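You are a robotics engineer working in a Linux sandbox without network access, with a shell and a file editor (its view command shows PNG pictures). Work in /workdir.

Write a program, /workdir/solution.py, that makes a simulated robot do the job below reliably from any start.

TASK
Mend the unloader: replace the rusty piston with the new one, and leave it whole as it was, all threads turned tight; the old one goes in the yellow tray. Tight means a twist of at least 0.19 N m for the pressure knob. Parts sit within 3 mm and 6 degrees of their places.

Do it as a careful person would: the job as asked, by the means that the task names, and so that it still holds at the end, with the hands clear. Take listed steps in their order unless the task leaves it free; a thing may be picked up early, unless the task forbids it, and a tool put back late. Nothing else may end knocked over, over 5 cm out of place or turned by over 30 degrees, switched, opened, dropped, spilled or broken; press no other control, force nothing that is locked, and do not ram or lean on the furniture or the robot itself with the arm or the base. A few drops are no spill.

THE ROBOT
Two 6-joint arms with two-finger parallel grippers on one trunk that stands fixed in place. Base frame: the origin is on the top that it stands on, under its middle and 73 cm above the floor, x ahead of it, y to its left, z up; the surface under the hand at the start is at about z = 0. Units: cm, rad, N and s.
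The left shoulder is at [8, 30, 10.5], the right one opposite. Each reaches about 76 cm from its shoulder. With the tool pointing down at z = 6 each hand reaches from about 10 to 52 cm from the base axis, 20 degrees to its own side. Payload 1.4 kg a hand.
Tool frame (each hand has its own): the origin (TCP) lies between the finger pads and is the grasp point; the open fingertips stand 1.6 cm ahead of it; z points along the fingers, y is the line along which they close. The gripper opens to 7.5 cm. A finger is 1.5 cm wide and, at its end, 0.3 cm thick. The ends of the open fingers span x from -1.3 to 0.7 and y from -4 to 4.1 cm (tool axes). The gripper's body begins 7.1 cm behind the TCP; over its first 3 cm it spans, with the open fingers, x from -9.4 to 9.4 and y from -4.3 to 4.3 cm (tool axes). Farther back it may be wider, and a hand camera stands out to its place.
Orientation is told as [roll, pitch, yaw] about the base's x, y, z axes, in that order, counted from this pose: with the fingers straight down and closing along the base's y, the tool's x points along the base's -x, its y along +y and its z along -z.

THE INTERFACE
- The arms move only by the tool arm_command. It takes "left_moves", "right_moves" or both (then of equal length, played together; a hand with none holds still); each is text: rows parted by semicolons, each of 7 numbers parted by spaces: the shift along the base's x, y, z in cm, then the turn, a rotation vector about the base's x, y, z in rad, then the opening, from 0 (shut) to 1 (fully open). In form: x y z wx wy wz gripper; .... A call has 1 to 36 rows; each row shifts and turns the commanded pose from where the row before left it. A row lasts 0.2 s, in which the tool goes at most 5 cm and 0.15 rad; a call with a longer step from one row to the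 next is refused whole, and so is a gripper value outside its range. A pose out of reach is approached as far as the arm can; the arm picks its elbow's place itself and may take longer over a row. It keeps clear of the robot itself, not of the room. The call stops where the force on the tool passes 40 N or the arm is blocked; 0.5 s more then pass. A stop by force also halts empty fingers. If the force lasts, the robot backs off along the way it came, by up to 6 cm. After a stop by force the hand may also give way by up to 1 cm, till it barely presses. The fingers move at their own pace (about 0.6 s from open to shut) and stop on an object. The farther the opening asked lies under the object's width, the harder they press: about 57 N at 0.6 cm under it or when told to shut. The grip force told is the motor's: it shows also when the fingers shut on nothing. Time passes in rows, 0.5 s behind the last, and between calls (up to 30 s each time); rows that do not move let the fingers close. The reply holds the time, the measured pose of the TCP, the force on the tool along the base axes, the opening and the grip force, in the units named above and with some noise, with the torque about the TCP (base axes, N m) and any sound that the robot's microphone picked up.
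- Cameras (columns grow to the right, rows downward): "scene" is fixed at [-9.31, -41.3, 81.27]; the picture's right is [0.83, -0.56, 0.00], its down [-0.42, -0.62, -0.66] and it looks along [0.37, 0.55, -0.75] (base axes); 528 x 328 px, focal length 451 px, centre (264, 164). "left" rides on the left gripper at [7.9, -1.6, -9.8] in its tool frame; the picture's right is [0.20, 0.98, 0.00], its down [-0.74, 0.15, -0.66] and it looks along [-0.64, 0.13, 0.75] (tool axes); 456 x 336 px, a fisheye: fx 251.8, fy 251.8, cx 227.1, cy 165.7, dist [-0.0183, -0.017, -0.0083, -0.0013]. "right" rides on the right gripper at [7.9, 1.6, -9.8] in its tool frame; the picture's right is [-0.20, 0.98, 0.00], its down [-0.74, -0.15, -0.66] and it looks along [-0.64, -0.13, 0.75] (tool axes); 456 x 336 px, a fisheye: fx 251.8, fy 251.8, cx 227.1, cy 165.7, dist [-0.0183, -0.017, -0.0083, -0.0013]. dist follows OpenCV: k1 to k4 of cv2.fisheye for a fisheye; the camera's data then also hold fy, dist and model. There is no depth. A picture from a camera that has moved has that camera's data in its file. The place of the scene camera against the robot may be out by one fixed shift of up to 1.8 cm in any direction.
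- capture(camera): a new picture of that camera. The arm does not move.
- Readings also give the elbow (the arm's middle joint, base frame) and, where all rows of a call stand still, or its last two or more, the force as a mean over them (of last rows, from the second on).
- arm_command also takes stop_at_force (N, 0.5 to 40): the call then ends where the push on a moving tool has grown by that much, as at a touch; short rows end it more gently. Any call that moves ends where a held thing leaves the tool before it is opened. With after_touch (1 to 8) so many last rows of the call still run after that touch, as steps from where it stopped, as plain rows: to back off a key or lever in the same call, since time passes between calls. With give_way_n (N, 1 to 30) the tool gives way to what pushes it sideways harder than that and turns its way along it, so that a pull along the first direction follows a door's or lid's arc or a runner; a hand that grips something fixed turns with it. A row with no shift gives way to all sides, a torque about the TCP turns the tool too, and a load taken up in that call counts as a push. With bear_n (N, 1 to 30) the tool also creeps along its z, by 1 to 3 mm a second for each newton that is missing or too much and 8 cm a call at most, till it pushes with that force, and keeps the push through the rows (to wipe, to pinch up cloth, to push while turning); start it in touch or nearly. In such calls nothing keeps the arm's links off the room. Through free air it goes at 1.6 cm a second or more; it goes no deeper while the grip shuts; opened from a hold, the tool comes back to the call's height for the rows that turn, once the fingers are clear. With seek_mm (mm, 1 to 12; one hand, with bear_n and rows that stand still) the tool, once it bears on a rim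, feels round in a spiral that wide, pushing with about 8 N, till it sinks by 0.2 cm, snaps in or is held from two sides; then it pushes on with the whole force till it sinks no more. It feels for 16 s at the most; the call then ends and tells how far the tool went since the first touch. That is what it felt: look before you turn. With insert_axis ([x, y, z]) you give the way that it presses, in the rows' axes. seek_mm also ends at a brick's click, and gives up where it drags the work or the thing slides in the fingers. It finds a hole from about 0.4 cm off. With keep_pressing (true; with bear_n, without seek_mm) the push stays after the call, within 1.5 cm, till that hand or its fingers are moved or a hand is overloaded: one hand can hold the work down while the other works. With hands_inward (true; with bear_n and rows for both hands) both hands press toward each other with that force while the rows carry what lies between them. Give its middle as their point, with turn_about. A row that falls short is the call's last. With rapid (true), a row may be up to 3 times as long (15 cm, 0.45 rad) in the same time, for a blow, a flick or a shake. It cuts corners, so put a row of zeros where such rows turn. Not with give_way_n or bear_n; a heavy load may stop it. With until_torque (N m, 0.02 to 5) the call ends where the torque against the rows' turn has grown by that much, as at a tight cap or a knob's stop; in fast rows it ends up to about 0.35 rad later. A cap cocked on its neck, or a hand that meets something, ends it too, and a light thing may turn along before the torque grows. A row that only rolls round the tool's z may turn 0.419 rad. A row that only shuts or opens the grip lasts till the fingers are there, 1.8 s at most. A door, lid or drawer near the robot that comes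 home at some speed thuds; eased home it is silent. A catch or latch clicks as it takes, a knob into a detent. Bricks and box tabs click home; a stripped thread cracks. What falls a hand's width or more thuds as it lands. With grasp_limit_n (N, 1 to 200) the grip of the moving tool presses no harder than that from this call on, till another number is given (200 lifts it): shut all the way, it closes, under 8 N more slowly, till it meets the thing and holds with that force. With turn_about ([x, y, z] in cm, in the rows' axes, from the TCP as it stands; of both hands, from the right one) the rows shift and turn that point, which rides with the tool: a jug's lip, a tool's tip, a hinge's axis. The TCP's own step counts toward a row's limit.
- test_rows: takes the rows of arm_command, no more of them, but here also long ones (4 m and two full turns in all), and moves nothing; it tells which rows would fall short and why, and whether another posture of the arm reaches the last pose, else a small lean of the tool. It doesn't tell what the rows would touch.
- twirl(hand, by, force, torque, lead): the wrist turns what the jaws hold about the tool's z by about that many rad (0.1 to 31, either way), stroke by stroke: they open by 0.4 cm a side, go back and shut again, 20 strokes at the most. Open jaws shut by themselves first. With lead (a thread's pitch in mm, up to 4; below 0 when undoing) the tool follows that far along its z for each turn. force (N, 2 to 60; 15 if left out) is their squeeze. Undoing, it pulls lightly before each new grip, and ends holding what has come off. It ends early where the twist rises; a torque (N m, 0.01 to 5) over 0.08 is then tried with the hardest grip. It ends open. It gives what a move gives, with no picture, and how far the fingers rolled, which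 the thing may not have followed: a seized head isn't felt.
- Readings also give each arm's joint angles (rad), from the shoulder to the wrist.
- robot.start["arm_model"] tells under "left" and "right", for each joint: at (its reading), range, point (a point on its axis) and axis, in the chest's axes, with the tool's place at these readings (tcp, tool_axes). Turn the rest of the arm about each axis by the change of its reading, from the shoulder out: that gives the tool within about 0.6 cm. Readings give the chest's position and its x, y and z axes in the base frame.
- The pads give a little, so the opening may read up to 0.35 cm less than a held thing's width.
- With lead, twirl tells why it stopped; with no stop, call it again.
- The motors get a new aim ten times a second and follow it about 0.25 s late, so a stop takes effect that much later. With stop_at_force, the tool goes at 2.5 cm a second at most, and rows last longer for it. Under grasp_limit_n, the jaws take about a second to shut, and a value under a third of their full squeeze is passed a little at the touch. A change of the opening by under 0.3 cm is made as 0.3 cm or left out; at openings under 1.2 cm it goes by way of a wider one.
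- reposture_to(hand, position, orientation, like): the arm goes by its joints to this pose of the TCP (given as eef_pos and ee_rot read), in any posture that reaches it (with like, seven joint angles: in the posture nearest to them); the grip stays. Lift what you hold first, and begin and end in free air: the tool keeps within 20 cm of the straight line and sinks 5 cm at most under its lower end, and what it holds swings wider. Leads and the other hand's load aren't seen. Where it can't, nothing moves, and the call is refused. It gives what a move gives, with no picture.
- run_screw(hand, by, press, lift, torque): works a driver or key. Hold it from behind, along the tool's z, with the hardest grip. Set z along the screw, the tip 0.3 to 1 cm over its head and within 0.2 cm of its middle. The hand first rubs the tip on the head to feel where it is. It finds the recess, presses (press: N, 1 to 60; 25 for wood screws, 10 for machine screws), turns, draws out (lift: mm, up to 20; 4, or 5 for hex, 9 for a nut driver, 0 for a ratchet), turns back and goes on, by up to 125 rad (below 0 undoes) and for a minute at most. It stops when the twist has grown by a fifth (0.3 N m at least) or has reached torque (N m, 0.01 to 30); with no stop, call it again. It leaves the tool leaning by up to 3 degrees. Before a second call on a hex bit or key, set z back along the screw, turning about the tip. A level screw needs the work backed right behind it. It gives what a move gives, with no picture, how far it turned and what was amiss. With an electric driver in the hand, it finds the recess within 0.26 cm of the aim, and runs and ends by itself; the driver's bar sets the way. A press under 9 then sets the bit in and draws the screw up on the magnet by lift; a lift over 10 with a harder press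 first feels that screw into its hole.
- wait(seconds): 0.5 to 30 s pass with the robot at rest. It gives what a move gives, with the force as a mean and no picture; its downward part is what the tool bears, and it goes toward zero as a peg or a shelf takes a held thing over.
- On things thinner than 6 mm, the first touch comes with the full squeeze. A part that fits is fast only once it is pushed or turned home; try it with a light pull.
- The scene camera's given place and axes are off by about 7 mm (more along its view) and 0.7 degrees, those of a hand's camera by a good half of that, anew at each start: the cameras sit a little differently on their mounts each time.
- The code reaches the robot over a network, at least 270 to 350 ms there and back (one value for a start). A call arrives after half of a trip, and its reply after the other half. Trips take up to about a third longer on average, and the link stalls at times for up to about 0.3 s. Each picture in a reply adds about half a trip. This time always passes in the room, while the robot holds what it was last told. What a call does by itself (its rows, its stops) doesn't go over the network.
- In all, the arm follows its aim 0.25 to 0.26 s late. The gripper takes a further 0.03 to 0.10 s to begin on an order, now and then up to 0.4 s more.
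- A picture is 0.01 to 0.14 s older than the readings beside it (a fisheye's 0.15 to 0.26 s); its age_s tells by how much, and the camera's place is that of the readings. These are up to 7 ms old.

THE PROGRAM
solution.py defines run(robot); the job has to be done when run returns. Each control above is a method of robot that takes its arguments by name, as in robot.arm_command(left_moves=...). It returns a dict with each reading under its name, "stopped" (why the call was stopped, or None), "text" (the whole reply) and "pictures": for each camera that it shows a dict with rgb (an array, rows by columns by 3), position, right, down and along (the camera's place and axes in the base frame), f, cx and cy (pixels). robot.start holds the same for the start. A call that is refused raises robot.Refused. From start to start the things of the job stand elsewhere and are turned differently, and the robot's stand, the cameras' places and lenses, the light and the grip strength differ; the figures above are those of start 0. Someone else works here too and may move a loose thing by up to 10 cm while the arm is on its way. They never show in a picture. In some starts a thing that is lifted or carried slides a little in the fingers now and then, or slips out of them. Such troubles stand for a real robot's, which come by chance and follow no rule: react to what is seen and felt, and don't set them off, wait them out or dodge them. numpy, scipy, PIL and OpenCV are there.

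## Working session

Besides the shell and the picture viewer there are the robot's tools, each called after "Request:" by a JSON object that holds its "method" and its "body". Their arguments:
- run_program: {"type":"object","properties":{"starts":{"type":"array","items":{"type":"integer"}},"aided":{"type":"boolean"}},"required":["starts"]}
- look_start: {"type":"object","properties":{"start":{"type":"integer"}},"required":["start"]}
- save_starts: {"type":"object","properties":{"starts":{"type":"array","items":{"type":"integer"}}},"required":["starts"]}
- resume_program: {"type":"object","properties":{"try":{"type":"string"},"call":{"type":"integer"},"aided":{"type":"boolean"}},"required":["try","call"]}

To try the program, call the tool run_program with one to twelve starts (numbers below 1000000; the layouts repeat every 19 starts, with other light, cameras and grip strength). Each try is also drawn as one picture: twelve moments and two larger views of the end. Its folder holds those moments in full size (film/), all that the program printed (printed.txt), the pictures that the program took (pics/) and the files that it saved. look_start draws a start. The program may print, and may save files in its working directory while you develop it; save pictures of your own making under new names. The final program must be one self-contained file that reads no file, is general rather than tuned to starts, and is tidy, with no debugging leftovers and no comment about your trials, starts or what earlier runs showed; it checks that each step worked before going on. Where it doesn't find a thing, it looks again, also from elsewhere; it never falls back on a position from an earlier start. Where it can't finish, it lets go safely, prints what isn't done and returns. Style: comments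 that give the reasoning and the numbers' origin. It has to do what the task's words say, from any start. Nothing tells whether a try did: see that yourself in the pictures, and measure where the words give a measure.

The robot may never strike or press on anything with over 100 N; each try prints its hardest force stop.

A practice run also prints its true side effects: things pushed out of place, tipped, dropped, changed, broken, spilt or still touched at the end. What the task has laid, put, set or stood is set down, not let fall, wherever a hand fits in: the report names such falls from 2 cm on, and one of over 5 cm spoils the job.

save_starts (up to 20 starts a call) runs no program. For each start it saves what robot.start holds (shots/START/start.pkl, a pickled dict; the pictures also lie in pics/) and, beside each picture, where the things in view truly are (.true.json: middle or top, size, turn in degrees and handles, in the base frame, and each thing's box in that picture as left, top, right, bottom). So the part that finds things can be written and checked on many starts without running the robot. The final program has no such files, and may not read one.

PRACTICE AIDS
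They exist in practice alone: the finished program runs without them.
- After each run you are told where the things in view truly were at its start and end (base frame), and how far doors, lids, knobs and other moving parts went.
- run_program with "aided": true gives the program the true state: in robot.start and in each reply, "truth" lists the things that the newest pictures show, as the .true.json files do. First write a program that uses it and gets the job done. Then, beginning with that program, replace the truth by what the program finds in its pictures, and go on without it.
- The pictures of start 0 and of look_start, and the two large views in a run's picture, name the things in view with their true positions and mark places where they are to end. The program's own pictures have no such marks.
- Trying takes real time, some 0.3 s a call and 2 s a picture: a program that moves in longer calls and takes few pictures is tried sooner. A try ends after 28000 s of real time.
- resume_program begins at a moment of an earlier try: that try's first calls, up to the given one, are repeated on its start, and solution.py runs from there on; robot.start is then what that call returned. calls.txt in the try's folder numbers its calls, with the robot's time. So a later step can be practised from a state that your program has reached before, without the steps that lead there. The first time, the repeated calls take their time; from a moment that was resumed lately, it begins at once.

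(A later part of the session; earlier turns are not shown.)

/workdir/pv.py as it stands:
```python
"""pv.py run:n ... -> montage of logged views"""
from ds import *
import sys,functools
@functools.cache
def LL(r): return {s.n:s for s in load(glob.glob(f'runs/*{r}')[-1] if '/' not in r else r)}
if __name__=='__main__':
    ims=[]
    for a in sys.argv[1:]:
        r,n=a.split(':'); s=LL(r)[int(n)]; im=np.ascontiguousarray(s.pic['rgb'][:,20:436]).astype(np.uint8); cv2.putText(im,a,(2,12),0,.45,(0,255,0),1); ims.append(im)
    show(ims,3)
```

```bash
cd /workdir && grep -E "GRASP guide|SPOT guide|PART guide.*CHANGED|^The|^Plan|TIGHT|SLID guide" runs/047_start217/out.txt | cut -c1-130 | tail -32 | uniq -c; for s in 215 216 218; do echo == $s; awk '/FLIPPED/{f=1} f' runs/047_start$s/out.txt | grep -E "GRASP guide|SPOT guide|PART guide.*CHANGED|^The|^Plan|TIGHT|SLID guide" | cut -c1-130; done; python pv.py 047_start220:189 047_start226:233 047_start226:236 047_start226:244 047_start217:296 047_start217:304
```

```text
      1   GRASP guide right spin -0.75 pitch 0.0 op 5.6
      1 Planning anew: the left hand has no clear way to [21. 33. 16.].
      1   GRASP guide right spin -0.75 pitch 0.0 op 5.6
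      1 Planning anew: the left hand has no clear way to [21. 33. 16.].
      1   GRASP guide right spin -0.75 pitch 0.0 op 5.6
      1 Planning anew: the left hand has no clear way to [21. 33. 16.].
      1   GRASP guide right spin -0.75 pitch 0.0 op 5.6
      1 Planning anew: the left hand has no clear way to [21. 33. 16.].
      1   GRASP guide right spin -0.75 pitch 0.0 op 5.6
      1 Planning anew: the left hand has no clear way to [21. 33. 16.].
      1   GRASP guide right spin -0.75 pitch 0.0 op 5.6
      1 Planning anew: the left hand has no clear way to [21. 33. 16.].
      1   GRASP guide right spin -0.75 pitch 0.0 op 5.6
      1 Planning anew: the left hand has no clear way to [21. 33. 16.].
      1   GRASP guide right spin -0.75 pitch 0.0 op 5.6
      1 Planning anew: the left hand has no clear way to [21. 33. 16.].
      1   GRASP guide right spin -0.75 pitch 0.0 op 5.6
      1 Planning anew: the left hand has no clear way to [21. 33. 16.].
      1   GRASP guide right spin -0.75 pitch 0.0 op 5.6
      1 Planning anew: the left hand has no clear way to [21. 33. 16.].
      1   GRASP guide right spin -0.75 pitch 0.0 op 5.6
      1 Planning anew: the left hand has no clear way to [21. 33. 16.].
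      1   GRASP guide right spin -0.75 pitch 0.0 op 5.6
      1 Planning anew: the left hand has no clear way to [21. 33. 16.].
      1   GRASP guide right spin -0.75 pitch 0.0 op 5.6
      1 Planning anew: the left hand has no clear way to [21. 33. 16.].
      1   GRASP guide right spin -0.75 pitch 0.0 op 5.6
      1 Planning anew: the left hand has no clear way to [21. 33. 16.].
      1   GRASP guide right spin -0.75 pitch 0.0 op 5.6
      1 Planning anew: the left hand has no clear way to [21. 33. 16.].
      1   GRASP guide right spin -0.75 pitch 0.0 op 5.6
      1 Planning anew: the left hand has no clear way to [21. 33. 16.].
== 215
  GRASP guide right spin 1.20 pitch 0.7 op 5.6
  SPOT guide (array([20.6 ,  8.84,  0.  ]), np.float64(1.5)) pitch -0.62
  PART guide #288 [-0.17 -0.37 -0.31] tilt 0 believed 0 CHANGED at [17.87 10.61  1.37]
  GRASP guide right spin 1.50 pitch 0.0 op 5.6
The knob holds 0.55 N m after 4.02 turns.
== 216
The rusty piston has slipped out of the fingers.
  GRASP guide left spin -1.05 pitch -0.57 op 5.6
The guide is not where it was.
  GRASP guide right spin -1.05 pitch -0.57 op 5.6
  SPOT guide (array([29.66, -3.44,  0.  ]), np.float64(-0.9)) pitch 0.75
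  GRASP guide right spin -0.92 pitch -0.3 op 5.6
  SPOT guide (array([29.66, -3.44,  0.  ]), np.float64(-0.9)) pitch 0.34
  GRASP guide right spin -0.90 pitch -0.3 op 5.6
  SPOT guide (array([28.16,  0.42,  0.  ]), np.float64(-0.9)) pitch 0.37
  GRASP guide left spin 1.02 pitch -0.3 op 5.6
  SPOT guide (array([29.66, -3.44,  0.  ]), np.float64(1.05)) pitch -0.31
  GRASP guide right spin -0.69 pitch -0.3 op 5.6
  SPOT guide (array([28.16,  0.42,  0.  ]), np.float64(-0.6)) pitch 0.50
  GRASP guide left spin 0.00 pitch 0.0 op 5.6
The knob holds 0.72 N m after 4.00 turns.
== 218
  GRASP guide left spin -1.80 pitch -0.57 op 5.6
Planning anew: the left hand has no clear way to [ 9.  13.4  9.1].
  GRASP guide left spin 1.35 pitch 0.7 op 5.6
The guide is not between the fingers.
  GRASP guide left spin -0.60 pitch 0.7 op 5.6
Planning anew: the left hand has no clear way to [4.6 8.6 9.1].
  GRASP guide None
  TIGHT guide left spin 1.65 pitch -0.48 op 5.6
  SPOT guide (array([26.65, 24.77,  0.  ]), np.float64(-1.05)) pitch -0.49
  GRASP guide left spin 0.45 pitch 0.7 op 5.6
  SPOT guide (array([ 11.65, -11.63,   0.  ]), np.float64(-1.65)) pitch -0.62
Planning anew: the left hand has no clear way to [ 11.6 -11.6   7. ].
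  SPOT guide (array([11.65, -8.51,  0.  ]), np.float64(-1.35)) pitch -0.62
Planning anew: the left hand has no clear way to [11.6 -8.5  7. ].
  SPOT guide (array([14.65, 16.49,  0.  ]), np.float64(-1.8)) pitch -0.62
Planning anew: the left hand has no clear way to [14.6 16.5  7. ].
  SPOT guide (array([29.65, 25.87,  0.  ]), np.float64(-1.35)) pitch -0.62
  PART guide #509 [ 0.09 -0.05  0.05] tilt 180 believed 0 CHANGED at [29.76 28.57  1.01]
  GRASP guide left spin -1.20 pitch 0.0 op 5.6
  PART guide #512 [ 0.19 -0.28  0.16] tilt 180 believed 180 CHANGED at [29.65 28.8   0.99]
  GRASP guide left spin -1.50 pitch -0.57 op 5.6
  SPOT guide (array([26.65, 25.87,  0.  ]), np.float64(0.75)) pitch 0.76
  SLID guide #553 [-0.7   0.01 -0.77]
  SPOT guide (array([26.65, 25.87,  0.  ]), np.float64(-1.05)) pitch 0.00
  SLID guide #563 [ 0.35 -0.01  0.09]
  PART guide #570 [ 0.1  -0.23  0.34] tilt 180 believed 180 CHANGED at [27.15 25.45  0.81]
  GRASP guide left spin 0.15 pitch 0.7 op 5.6
  SPOT guide (array([29.65, 25.87,  0.  ]), np.float64(-1.35)) pitch -0.62
  PART guide #630 [ 0.08 -0.14  0.01] tilt 0 believed 0 CHANGED at [29.86 22.96  1.05]
  GRASP guide left spin -1.35 pitch 0.0 op 5.6
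The knob holds 0.86 N m after 4.00 turns.
```

View /workdir/v/a.png

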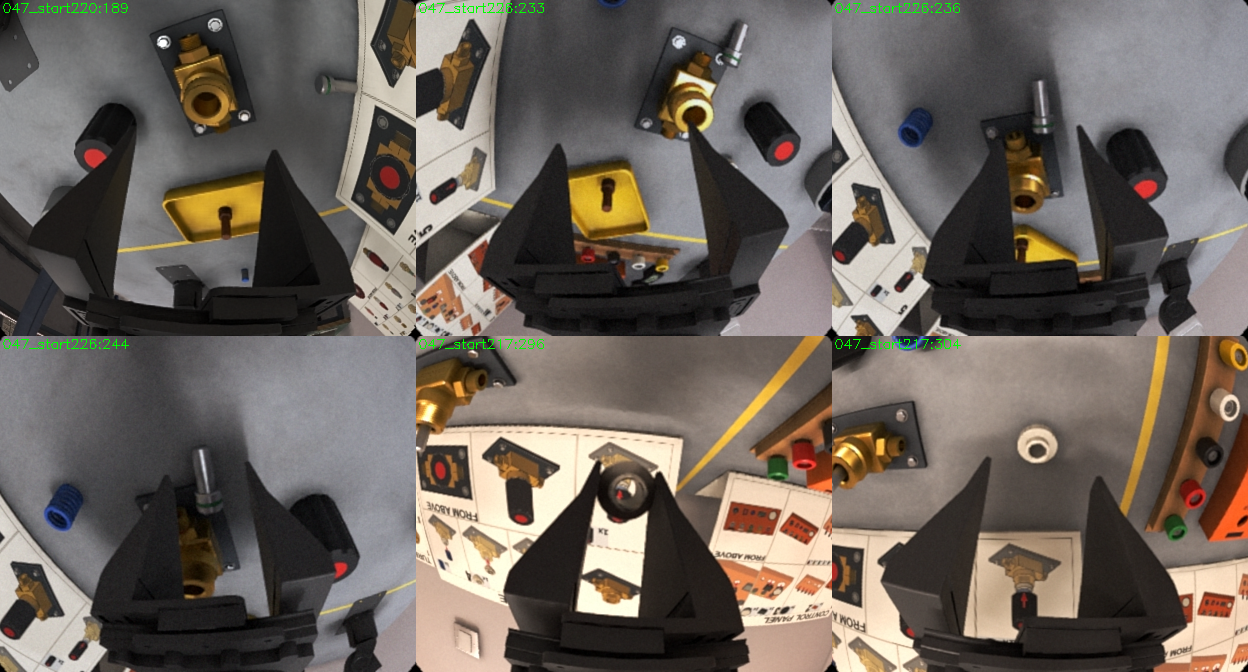

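```bash
cd /workdir && cp final_043.py solution.py && wc -l src/*.py final_043.py
```

```text
   329 src/10_basics.py
   220 src/20_view.py
   154 src/30_find.py
   311 src/40_arm.py
   270 src/50_bench.py
   184 src/55_plan.py
   627 src/60_job.py
  2053 final_043.py
  4148 total
```

```bash
cd /workdir && cat src/10_basics.py src/40_arm.py
```

```text
"""Replace the rusty piston of the unloader valve and put the valve together again.

From the bottom up the valve is: body, piston, guide, spring, knob (see its leaflet).
Only the knob has a thread; the other parts lie loose under it.

The joint readings are degrees off and the parts fit within 2 mm, so each arm is
first calibrated on the valve with its own camera. After that every grasp and every
fit is aimed by a close picture, ended by touch and checked before the next step.

Lengths are in cm and angles in rad, in the base frame unless a comment says otherwise.
Sizes of things were measured in calibrated close pictures and by the grip's opening.
"""
from collections import namedtuple
from contextlib import suppress
from copy import copy
from dataclasses import dataclass, replace
from itertools import chain, islice, product

import cv2
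import numpy as np
from scipy.optimize import least_squares
from scipy.spatial.transform import Rotation


class Failed(Exception):
    """The job cannot go on."""


class Blocked(Failed):
    """A hand does not get where it should."""


class Lost(Exception):
    """A part has left the fingers, or is not where it was thought to be. Tells how, and where that was."""


# ---------------------------------------------------------------------------- geometry

X, Y, UP = np.eye(3)
TOOL_DOWN = np.diag([-1.0, 1.0, -1.0])  # the tool's axes at roll = pitch = yaw = 0


def turn(vector):
    """The matrix of a rotation vector."""
    return cv2.Rodrigues(np.asarray(vector, float))[0]


def turn_of(matrix):
    """The rotation vector of a matrix."""
    return cv2.Rodrigues(matrix)[0].ravel()


def length(vectors):
    return np.linalg.norm(vectors, axis=-1)


def unit(vectors):
    return vectors / (length(vectors)[..., None] + 1e-12)


def at(place, z):
    """The point over or under a place at height z."""
    return np.array([place[0], place[1], z], float)


def apart(a, b):
    """The level distance between places."""
    return length(np.asarray(a)[..., :2] - np.asarray(b)[..., :2])


def wrapped(angle, period=2 * np.pi):
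    return (angle + period / 2) % period - period / 2


def heading(angle):
    return np.stack([np.cos(angle), np.sin(angle), np.zeros_like(angle)], -1)


def direction(vector):
    return np.arctan2(vector[1], vector[0])


def grid(xs, ys, zs=(0.0,)):
    return np.stack(np.meshgrid(xs, ys, zs, indexing="ij"), -1).reshape(-1, 3).astype(float)


def span(half, step):
    """Evenly spaced values from -half to half."""
    return np.linspace(-half, half, 2 * round(half / step) + 1)


@dataclass
class Solid:
    """A stack of cylinders, each (radius, from, to) along an axis that starts at the foot."""

    sections: tuple
    foot: np.ndarray
    axis: np.ndarray

    @property
    def middle(self):
        return self.foot + max(high for _, _, high in self.sections) / 2 * self.axis

    @property
    def tilt(self):
        return np.arccos(np.clip(self.axis[2], -1, 1))

    def in_axes(self, position, axes):
        return Solid(self.sections, (self.foot - position) @ axes, self.axis @ axes)

    def from_axes(self, position, axes):
        return Solid(self.sections, position + axes @ self.foot, axes @ self.axis)

    def extent(self, direction):
        """How far it reaches from its middle along a direction."""
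        cosine = self.axis @ direction
        return (self.foot - self.middle) @ direction + max(
            end * cosine + radius * np.sqrt(max(1 - cosine ** 2, 0)) for radius, *ends in self.sections for end in ends)

    def _split(self, vectors):
        along = vectors @ self.axis
        return along, vectors - along[..., None] * self.axis

    def distance(self, points):
        """How far each point lies outside (below 0: inside)."""
        along, across = self._split(points - self.foot)
        gaps = []
        for radius, low, high in self.sections:
            out = np.stack([length(across) - radius, np.maximum(low - along, along - high)], -1)
            gaps.append(length(np.maximum(out, 0)) + np.minimum(out.max(-1), 0))
        return np.min(gaps, 0)

    def crosses(self, eye, points, margin=0.0, beyond=False):
        """Which sight lines meet the solid before their point (with beyond: anywhere)."""
        eye_along, eye_across = self._split(eye - self.foot)
        along, across = self._split(points - eye)
        along = np.where(abs(along) < 1e-9, 1e-9, along)
        nearest = -(across @ eye_across) / (length(across) ** 2 + 1e-12)
        met = np.zeros(along.shape, bool)
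        for radius, low, high in self.sections:
            a, b = (low - margin - eye_along) / along, (high + margin - eye_along) / along
            first = np.maximum(np.minimum(a, b), 0)
            last = np.minimum(np.maximum(a, b), np.inf if beyond else 1)
            gap = length(eye_across + np.clip(nearest, first, last)[..., None] * across)
            met |= (first < last) & (gap < radius + margin)
        return met

    def skin(self):
        """Points on the rims, enough to keep the solid clear of other things."""
        side = unit(np.cross(self.axis, X if abs(self.axis[0]) < 0.7 else Y))
        ring = heading(np.arange(12) * np.pi / 6) @ [side, np.cross(self.axis, side), self.axis]
        return np.vstack([self.foot + end * self.axis + radius * ring
                          for radius, *ends in self.sections for end in ends])


# -------------------------------------------------------------------------- the things

# Picture layers. A thing is higher in its layer than what lies round it. STEEL is the
# brightness with either sign, since polished steel mirrors whatever is near.
BRIGHT, DARK, RED, BLUE, YELLOW, GREEN, STEEL = range(7)


SPARE = 1.3  # what the open fingers leave on each side of a part


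@dataclass(eq=False)
class Part:
    name: str
    sections: tuple  # cylinders (radius, from, to), counted from the foot
    layer: int  # the layer that its outline shows in
    marks: tuple  # circles on it, (radius, height, layer): the layer is higher above or within
    tint: float  # its blue layer over its bright one
    sure: float  # the contrast from which an outline counts as the part
    tilts: tuple  # the angles from upright at which it can lie after a fall
    width: float  # what the grip reads on it
    hold: float  # height of the TCP over the foot in a grasp from above
    pinch: float  # how far from the foot a leaning hand takes it
    seat: float  # height of the foot when it sits in the valve
    entry: float  # height of the foot where the tightest fit begins
    clear: float  # height of the foot from which it is free to move sideways
    glints: tuple = ()  # more marks, which the light makes only while it stands upright
    band: tuple = None  # a green ring round it: radius, from, to
    reversible: bool = False  # both ends are alike
    place: str = "valve"  # or "bench" (which takes in the tray), or "hand"
    solid: Solid = None  # where it is, if known and not in a hand

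    @property
    def height(self):
        return max(high for _, _, high in self.sections)

    @property
    def opening(self):
        return 2 * (max(radius for radius, _, _ in self.sections) + SPARE)

    def placed(self, foot, axis=UP):
        return Solid(self.sections, np.asarray(foot, float), np.asarray(axis, float))

    def about(self, middle, axis):
        return self.placed(middle - self.height / 2 * axis, axis)


PISTON = ((0.89, 0.0, 1.15), (0.57, 1.15, 4.3))
DISC_RADIUS, DISC_HEIGHT = 1.107, 5.95  # the red disc on the knob, over the knob's foot
NECK_TOP = 5.6
KNOB_SEAT = 4.4  # the knob's foot when it is screwed home
THREAD_TRAVEL, THREAD_PITCH = 0.6, 0.15
THREAD_TURN = 2 * np.pi * THREAD_TRAVEL / THREAD_PITCH  # four turns


def make_parts():
    """Knob, spring, guide, rusty piston and new piston.

    The fingertips stand 1.6 cm ahead of the TCP. The holds keep them 0.25 cm over the
    valve's neck (piston, guide), over the guide (spring) and 0.9 cm over the foot (knob).
    """
    piston = dict(sections=PISTON, tilts=(1.66,), width=1.1, hold=4.45, pinch=3.1,
                  seat=3.0, entry=NECK_TOP, clear=NECK_TOP)
    # The new piston mirrors the bench. What shows of it is its dark green O-ring and
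    # the light on its chamfers.
    glints = ((0.89, 0.25, GREEN), (0.89, 0.36, DARK), (0.89, 0.82, BRIGHT), (0.89, 1.14, BRIGHT),
              (0.63, 1.15, DARK), (0.58, 4.17, BRIGHT), (0.48, 4.3, DARK))
    return (
        Part("knob", ((2.24, 0.0, 5.7), (1.8, 5.7, DISC_HEIGHT)), DARK, ((DISC_RADIUS, DISC_HEIGHT, RED),),
             tint=0.0, sure=0.55, tilts=(np.pi / 2, np.pi), width=4.4, hold=2.5, pinch=3.8,
             seat=KNOB_SEAT + THREAD_TRAVEL, entry=NECK_TOP, clear=9.7),
        Part("spring", ((1.21, 0.0, 2.95), (1.27, 0.17, 2.83)), BLUE, ((0.92, 2.95, DARK),),
             tint=0.7, sure=0.45, tilts=(np.pi / 2,), width=2.55, hold=2.3, pinch=1.9,
             seat=6.5, entry=6.9, clear=7.4, reversible=True),
        Part("guide", ((0.88, 0.0, 0.77), (1.475, 0.77, 1.61), (0.82, 1.61, 2.01)), BRIGHT,
             ((0.61, 0.0, DARK), (0.61, 2.01, DARK)), glints=((1.475, 1.52, BRIGHT),),
             tint=-0.1, sure=0.5, tilts=(0.93, np.pi / 2, np.pi), width=2.88, hold=2.65, pinch=1.2,
             seat=4.8, entry=7.4, clear=7.4),
        Part("rusty piston", layer=DARK, marks=(), tint=-0.7, sure=0.5, **piston),
        Part("new piston", layer=STEEL, marks=(), glints=glints, tint=0.0, sure=0.25, band=(0.89, 0.36, 0.72),
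             place="bench", **piston),
    )


PLATE_HALF, PLATE_TOP = (3.215, 5.617), 0.3
WASHER_AT, WASHER_RADIUS = (2.2, 4.5, 0.515), 0.576
TRAY_HALF, TRAY_FLOOR, TRAY_RIM = (5.0, 6.5), 0.4, 2.2


@dataclass
class Valve:
    """The valve's body, bolted to the bench. Its ports lie along its own y."""

    foot: np.ndarray
    yaw: float

    @property
    def axes(self):
        return turn(self.yaw * UP)

    def solids(self):
        ports = Solid(((1.35, -4.8, 4.8),), at(self.foot, 2.0), self.axes[:, 1])
        return [ports, Solid(((2.75, 0.6, 3.7), (2.1, 3.7, 4.4), (1.7, 4.4, NECK_TOP)), self.foot, UP)]


# ---------------------------------------------------------------------------- the hand

FULL_OPENING = 7.5
FINGERTIP = 1.6
# A finger's outline as its own camera sees it, in tool axes, with y counted from its pad:
# down the outer front edge, round the tip and back along the pad's rear edge.
FINGER_OUTLINE = np.array([
    [0.79, 2.14, -4.9], [0.8, 1.35, -3.0], [0.77, 0.66, -1.29], [0.74, 0.46, 0.0],
    [0.7, 0.21, 1.52], [0.56, -0.01, 1.59], [-0.43, -0.03, 1.54], [-1.76, -0.03, 0.0],
    [-3.05, 0.05, -1.5], [-4.37, 0.14, -3.0]])
HEEL_X, HEEL_Z = -9.4, -4.6  # where that rear edge ends, as the other hand's camera shows


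def finger_section(z):
    """The rear edge (tool x) and the thickness of a finger, a wedge that flares to its heel, at tool z."""
    rear = np.interp(z, (HEEL_Z, -3.9, -3.0, FINGERTIP), (HEEL_X, -6.5, -4.4, -0.45))
    return rear, np.interp(z, FINGER_OUTLINE[:5, 2], FINGER_OUTLINE[:5, 1])


def inside_hand(points, opening, margin):
    """Which points, in tool axes, lie within the fingers or the gripper's body."""
    x, y, z = np.moveaxis(points, -1, 0)
    rear, thickness = finger_section(z)
    out = abs(y) - opening / 2
    finger = ((z < FINGERTIP + margin) & (rear - margin < x) & (x < 0.8 + margin)
              & (-margin < out) & (out < thickness + margin))
    return finger | ((z < -5.0) & (x < 1.5) & (abs(y) < 7.0))


def hand_points(opening):
    """Points on the hand's skin in tool axes; the body's box is that of the robot's data."""
    points = []
    for z in (*np.linspace(FINGERTIP, HEEL_Z, 9), -5.8):
        rear, thickness = finger_section(z)
        pads = opening / 2 + np.array([0.0, thickness])
        points.append(grid(np.linspace(rear, 0.8, 2 + int(-rear)), np.r_[pads, -pads], [z]))
    points.append(grid(span(9.4, 1.2), span(4.3, 1.1), [-7.1]))
    points.append(grid([0.0, 9.4], span(4.3, 2.0), [-9.0, -11.0]))  # the camera
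    points.append(grid([-9.4, 0.0], span(4.3, 2.0), np.arange(-9.0, -22.0, -2.0)))  # the wrist
    return np.vstack(points)


def downward(pitch):
    """The way down in tool axes. With a pitch over 0 the camera's side is the low one."""
    return np.array([np.sin(pitch), 0.0, np.cos(pitch)])


def finger_depth(pitch):
    return (FINGER_OUTLINE @ downward(pitch)).max()


def least_height(pitch):
    """How high the TCP has to stay over a floor, for the sake of the fingertips, the heels and the camera."""
    corners = np.array([[HEEL_X, 0.0, HEEL_Z], [9.4, 0.0, -7.1]])
    return max(finger_depth(pitch) + 0.15, (corners @ downward(pitch)).max() + 0.5)


def landing(part, load):
    """The tool's pitch for setting a load (a Solid in tool axes) down, and the tilt that it then has.

    That is the most upright of its resting tilts that the hand can give it. None of the
    parts tips over from 0.25 rad, so that much may be left for it to rock the rest of the way.
    """
    upright, by_its_ends = np.arctan2(-load.axis[0], -load.axis[2]), abs(load.axis[1]) > 0.5
    for tilt, lacking in product((0.0, *part.tilts), (0.0, 0.12, 0.25)):
        pitch = upright - np.sign(upright) * (tilt + lacking)
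        depth = load.middle @ downward(pitch) + load.extent(downward(pitch))
        if not by_its_ends and abs(pitch) < 0.9 and depth > least_height(pitch) - 0.1:
            return pitch, tilt
    return 0.0, part.tilts[0]


# ----------------------------------------------------------------------------- the arms

NEAR_FOOT = 20.0  # nearer to its foot an arm may be in its own hand's way
NEAR_TRUNK = 17.0  # the trunk's radius, the hand's 9.4 cm and a margin
TRANSIT = 7.0  # nothing travels lower, since the knob (6 cm) may have been moved into the way

# Where the hand's tip is (the TCP, or the foot of the part that it holds), how far the
# hand is turned from pointing away from its shoulder, and its tilt as a rotation vector.
Pose = namedtuple("Pose", "point spin tilt", defaults=[np.zeros(3)])
# A camera pose that the valve gave, how well it is known, and the joint angles read with it.
Sighting = namedtuple("Sighting", "eye axes whitening angles")


def lifted(pose, by):
    return pose._replace(point=pose.point + by * UP)


class Arm:
    """One arm: its model, the model's calibration, and its moves in true coordinates."""

    def __init__(self, robot, side):
        self.robot, self.side = robot, side
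        model = robot.start["arm_model"][side]
        chest = np.array(robot.start["chest position"])
        self.joints = [n for n, (low, high) in enumerate(model["range"]) if high > low]
        self.home, self.limits, points, axes = (
            np.array(model[key], float)[self.joints] for key in ("at", "range", "point", "axis"))
        self.limits[2, 0] = 0.62  # an elbow bent so far leaves a cm of reach for sag and friction
        self.pivots, self.hinges = points + chest, unit(axes)
        self.home_tool = (model["tcp"] + chest,
                          Rotation.from_matrix(np.transpose(model["tool_axes"])).as_matrix())
        self.base = self.pivots[0]

        self.other = None
        self.out = False  # only one arm is over the bench; the other keeps to its rest pose
        self.barred = []  # poses that the hand has failed to get to
        self.uncalibrate()
        self.empty()
        self.take_readings(robot.start)
        self.aim = self.read  # the commanded pose, in the readings' terms
        self.trim = np.zeros(6)  # how far it has to lie off the wanted pose, for sag and friction
        self.grip = self.opening

        picture, (position, axes) = robot.start["pictures"][side], self.read
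        self.told_mount = ((picture["position"] - position) @ axes, axes.T @ picture_axes(picture))
        self.mount, self.first_view = self.told_mount, View(picture)

    # --- model

    def forward(self, angles):
        """The tool's position and axes at these joint angles, and the Jacobian."""
        spin, shift, hinges, pivots = np.eye(3), np.zeros(3), [], []
        for hinge, pivot, angle in zip(self.hinges, self.pivots, angles - self.home):
            hinges.append(spin @ hinge)
            pivots.append(spin @ pivot + shift)
            spin = spin @ turn(hinge * angle)
            shift = pivots[-1] - spin @ pivot
        position = spin @ self.home_tool[0] + shift
        jacobian = np.hstack([np.cross(hinges, position - pivots), hinges]).T
        return position, spin @ self.home_tool[1], jacobian

    def inverse(self, position, axes):
        """The joint angles for a tool pose, and whether they reach it."""
        angles = self.home.copy()
        for joint, angle in ((0, self.bearing(position)), (5, self.spin_of(position, axes))):
            angles[joint] += angle * np.sign(self.hinges[joint][2])
        for _ in range(25):
            now, now_axes, jacobian = self.forward(angles)
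            error = np.r_[position - now, turn_of(axes @ now_axes.T)]
            if length(error[:3]) < 1e-3 and length(error[3:]) < 1e-4:
                return angles, True
            step = np.linalg.lstsq(jacobian, error, rcond=None)[0]
            angles += step * min(1, 0.5 / abs(step).max())
        return angles, False

    def bearing(self, point):
        return direction(point - self.base)

    def spin_of(self, point, axes):
        return wrapped(direction(np.cross(axes[:, 1], UP) - axes[:, 0]) - self.bearing(point))

    def tool(self, read=None):
        """The tool's true position and axes, now or at an earlier reading."""
        position, axes, _ = self.forward(self.inverse(*(read or self.read))[0] + self.offsets)
        return position + self.shift, axes

    def as_read(self, position, axes):
        """What the readings show when the tool truly is at this pose."""
        return self.forward(self.inverse(position - self.shift, axes)[0] - self.offsets)[:2]

    def uncalibrate(self):
        self.offsets, self.shift = np.zeros(6), np.zeros(3)  # the errors of the readings
        self.sightings = []

    @property
    def calibrated(self):
        return len(self.sightings) >= 3  # from three sides, each of the nine errors shows

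    def calibrate(self, valve):
        """Find the joint offsets and the shift that explain all sightings of the valve."""
        pivot = at(valve.foot, NECK_TOP)
        # The wrist's joints carry the error of several degrees that the robot's data tell of.
        # The first joint also takes up the error in the valve's yaw.
        sigma = np.r_[np.radians([3.0, 0.5, 0.5, 4.0, 2.5, 2.5]), 4.0, 4.0, 4.0]

        def misses(scaled):
            errors, rows = scaled * sigma, [scaled]
            for sighting in self.sightings:
                position, axes, _ = self.forward(sighting.angles + errors[:6])
                spin = axes @ self.mount[1] @ sighting.axes.T
                seems = position + errors[6:] + axes @ self.mount[0] + spin @ (pivot - sighting.eye)
                rows.append(sighting.whitening @ np.r_[seems - pivot, turn_of(spin)])
            return np.concatenate(rows)

        result = least_squares(misses, np.r_[self.offsets, self.shift] / sigma, loss="soft_l1", f_scale=2.0)
        self.offsets, self.shift = np.split(result.x * sigma, [6])

    def rebase(self, valve):
        """The valve as this arm's readings place it, which beats the first picture's guess.

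        So the valve takes over the turn and the level shift that the calibration gave the arm.
        """
        way, yaw = valve.foot - self.tool()[0], -self.offsets[0] * self.hinges[0][2]
        self.offsets[0] = 0.0
        self.shift += at(self.read[0] - self.tool()[0], 0.0)
        return Valve(at(self.read[0] + turn(yaw * UP) @ way, 0.0), valve.yaw + yaw)

    def note_sighting(self, view, information):
        # Play in the joints leaves about 0.6 mm and 0.15 degrees that no offset explains.
        spread = np.linalg.inv(information + 1e-3 * np.eye(6)) + np.diag(np.repeat([0.06, 0.003], 3) ** 2)
        whitening = np.linalg.cholesky(np.linalg.inv(spread)).T
        self.sightings.append(Sighting(view.eye, view.axes, whitening, self.inverse(*self.read)[0]))

    # --- poses of the tip

    def empty(self):
        self.load, self.pitch, self.tip = None, 0.0, np.zeros(3)

    def hold(self, part, load):
        """Note the Solid in the fingers (tool axes).

        Poses now tell where its underside is, and count as untilted at the pitch for setting it down.
        """
        self.load, self.pitch = load, landing(part, load)[0]
        self.tip = load.middle + load.extent(downward(self.pitch)) * downward(self.pitch)

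    def tool_at(self, pose):
        axes = (turn(pose.tilt) @ turn((self.bearing(pose.point) + pose.spin) * UP)
                @ TOOL_DOWN @ turn(-self.pitch * Y))
        return pose.point - axes @ self.tip, axes

    def pose(self):
        position, axes = self.tool()
        point, axes = position + axes @ self.tip, axes @ turn(self.pitch * Y)
        tilt = unit(np.cross(axes[:, 2], UP)) * np.arccos(np.clip(-axes[2, 2], -1, 1))
        return Pose(point, self.spin_of(point, turn(-tilt) @ axes), tilt)

    def slack(self, pose):
        """How far the joints stay from their limits at a pose (below 0: out of reach)."""
        position, axes = self.tool_at(pose)
        angles, reached = self.inverse(position - self.shift, axes)
        angles -= self.offsets
        return min((angles - self.limits[:, 0]).min(), (self.limits[:, 1] - angles).min()) if reached else -0.15

    def leaned(self, pose, most):
        """The pose with the outward lean that it needs to be reached, or None beyond the most.

        The wrist cannot point the fingers straight down high above the bench or far out.
        """
        lean = 0.0
        while lean <= most:
            tried = pose._replace(tilt=pose.tilt + lean * np.cross(heading(self.bearing(pose.point)), UP))
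            lacking = 0.035 - self.slack(tried)
            if lacking <= 0:
                return tried
            lean += np.clip(0.7 * lacking, 0.008, 0.1)
        return None

    def path(self, start, end, step=2.5, lean=0.8, angle=0.13):
        """Poses, one for each row, along a line that bends only round the robot; None if out of reach."""
        swing = end.spin + self.bearing(end.point) - start.spin - self.bearing(start.point)
        count = int(np.ceil(max(length(end.point - start.point) / step, 1,
                                np.hypot(swing, length(end.tilt - start.tilt)) / angle)))
        poses = []
        for share in np.arange(1, count + 1) / count:
            point, spin, tilt = (a + share * (b - a) for a, b in zip(start, end))
            for centre, near in ((self.base, NEAR_FOOT), (np.zeros(3), NEAR_TRUNK)):
                least = min(apart(start.point, centre), apart(end.point, centre), near)
                point += max(least - apart(point, centre), 0.0) * heading(direction(point - centre))
            poses.append(self.leaned(Pose(point, spin, tilt), lean))
            if poses[-1] is None:
                return None
        return poses

    def skin(self, pose, opening=None, slide=0.0):
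        """Points on the hand and on what it holds, at a pose; also where that is if it slides down so far."""
        position, axes = self.tool_at(pose)
        points = position + hand_points(self.opening if opening is None else opening) @ axes.T
        if self.load is None:
            return points
        load = self.load.from_axes(position, axes).skin()
        return np.vstack([points, load, load - slide * UP])

    @property
    def slide(self):
        """How far the load may slide down in the fingers and still be held: about half its height."""
        return 0.0 if self.load is None else self.load.extent(downward(self.pitch))

    def held(self):
        """The Solid in the fingers, in the base frame."""
        return self.load.from_axes(*self.tool())

    # --- commands

    def take_readings(self, reply):
        def reading(name):
            return np.array(reply[f"{self.side}_{name}"], float)

        self.read = reading("eef_pos"), Rotation.from_euler("xyz", reading("ee_rot")).as_matrix() @ TOOL_DOWN
        self.opening, self.twist = float(reading("opening")), reading("wrist_torque")[2]

    def moves(self, rows):
        return {f"{self.side}_moves": ";".join(
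            " ".join(f"{number:.5f}" for number in [*row, self.grip / FULL_OPENING]) for row in rows)}

    def steps_to(self, poses):
        """The shifts and turns that take the command through poses, and the command then."""
        steps, aim = [], self.aim
        for pose in poses:
            position, axes = self.as_read(*self.tool_at(pose))
            before, aim = aim, (position + self.trim[:3], turn(self.trim[3:]) @ axes)
            steps.append(np.r_[aim[0] - before[0], turn_of(aim[1] @ before[1].T)])
        return steps, aim

    def permits(self, pose):
        """Whether the hand can come down to a pose without meeting the robot itself; the robot knows."""
        if any(apart(pose.point, bar.point) < 2.0 and abs(pose.spin - bar.spin) < 0.2 for bar in self.barred):
            return False
        over = lifted(pose, max(TRANSIT + FINGERTIP - pose.point[2], 0.0))
        legs = [self.path(self.pose(), over, step=8.0, angle=0.5), self.path(over, pose, step=4.0)]
        if None in legs:
            return False
        answer = self.robot.test_rows(**self.moves(self.steps_to(chain(*legs))[0]))["text"]
        return ("robot's body" if self.other.out else "would meet") not in answer  # that one will make way

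    def send(self, rows, **options):
        """Play rows of shifts and turns. False if they were stopped or fell short."""
        for first in range(0, len(rows), 36):
            reply = self.robot.arm_command(**self.moves(rows[first:first + 36]), **options)
            self.take_readings(reply)
            whole = not reply["stopped"] and "out of reach" not in reply["text"]
            if not whole:
                self.aim = self.read  # the robot has done the same
            if self.load is not None and (self.opening < 0.5 or "left the tool" in reply["text"]):
                place = self.held().middle
                self.empty()
                raise Lost("has slipped out of the fingers", place)
            if not whole:
                return False
        return True

    def follow(self, poses, **options):
        """Move through the poses, a row for each unless that would be too long."""
        rows, longest = [], np.array([4.5, 0.4 if options.get("rapid") else 0.145])
        steps, self.aim = self.steps_to(poses)
        for step in steps:
            count = 1 + int(max(length(step.reshape(2, 3)) / longest))
            rows += [step / count] * count
        return self.send(rows, **options)

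    def error(self, pose):
        """The shift and the turn that the hand lacks to a pose."""
        now, (position, axes) = self.tool(), self.tool_at(pose)
        return np.r_[position - now[0], turn_of(axes @ now[1].T)]

    def settle(self, pose, within, tries=5):
        """Trim the command until the tip is so near the pose; sticking joints need some tries."""
        for _ in range(tries):
            miss = self.pose().point - pose.point
            error = self.error(pose)
            if length(miss[:2]) < within and abs(miss[2]) < 1.3 * within and length(error[3:]) < 0.015:
                return
            unexplained = error - self.steps_to([pose])[0][0]
            self.trim = np.clip(self.trim + unexplained, *np.outer([-1, 1], np.repeat([1.5, 0.06], 3)))
            self.follow([pose])

    def set_grip(self, opening, expected=None):
        self.grip = opening
        for _ in range(2):  # the fingers are sometimes late
            self.send([np.zeros(6)])
            if abs(self.opening - (expected or opening)) < 0.22:
                return True
        return False

    def look(self):
        """A picture, placed by the calibrated model: the camera's told place is cm off."""
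        picture = self.robot.capture(camera=self.side)["pictures"][self.side]
        return self.placed(View(picture, self.mount, self.opening), self.tool())

    def view_from(self, pose):
        """A View that serves to tell what the camera would see from a pose."""
        view = self.placed(copy(self.first_view), self.tool_at(pose))
        view.opening = FULL_OPENING
        return view

    def placed(self, view, tool):
        view.mount = self.mount
        view.eye, view.axes = tool[0] + tool[1] @ self.mount[0], tool[1] @ self.mount[1]
        return view
```

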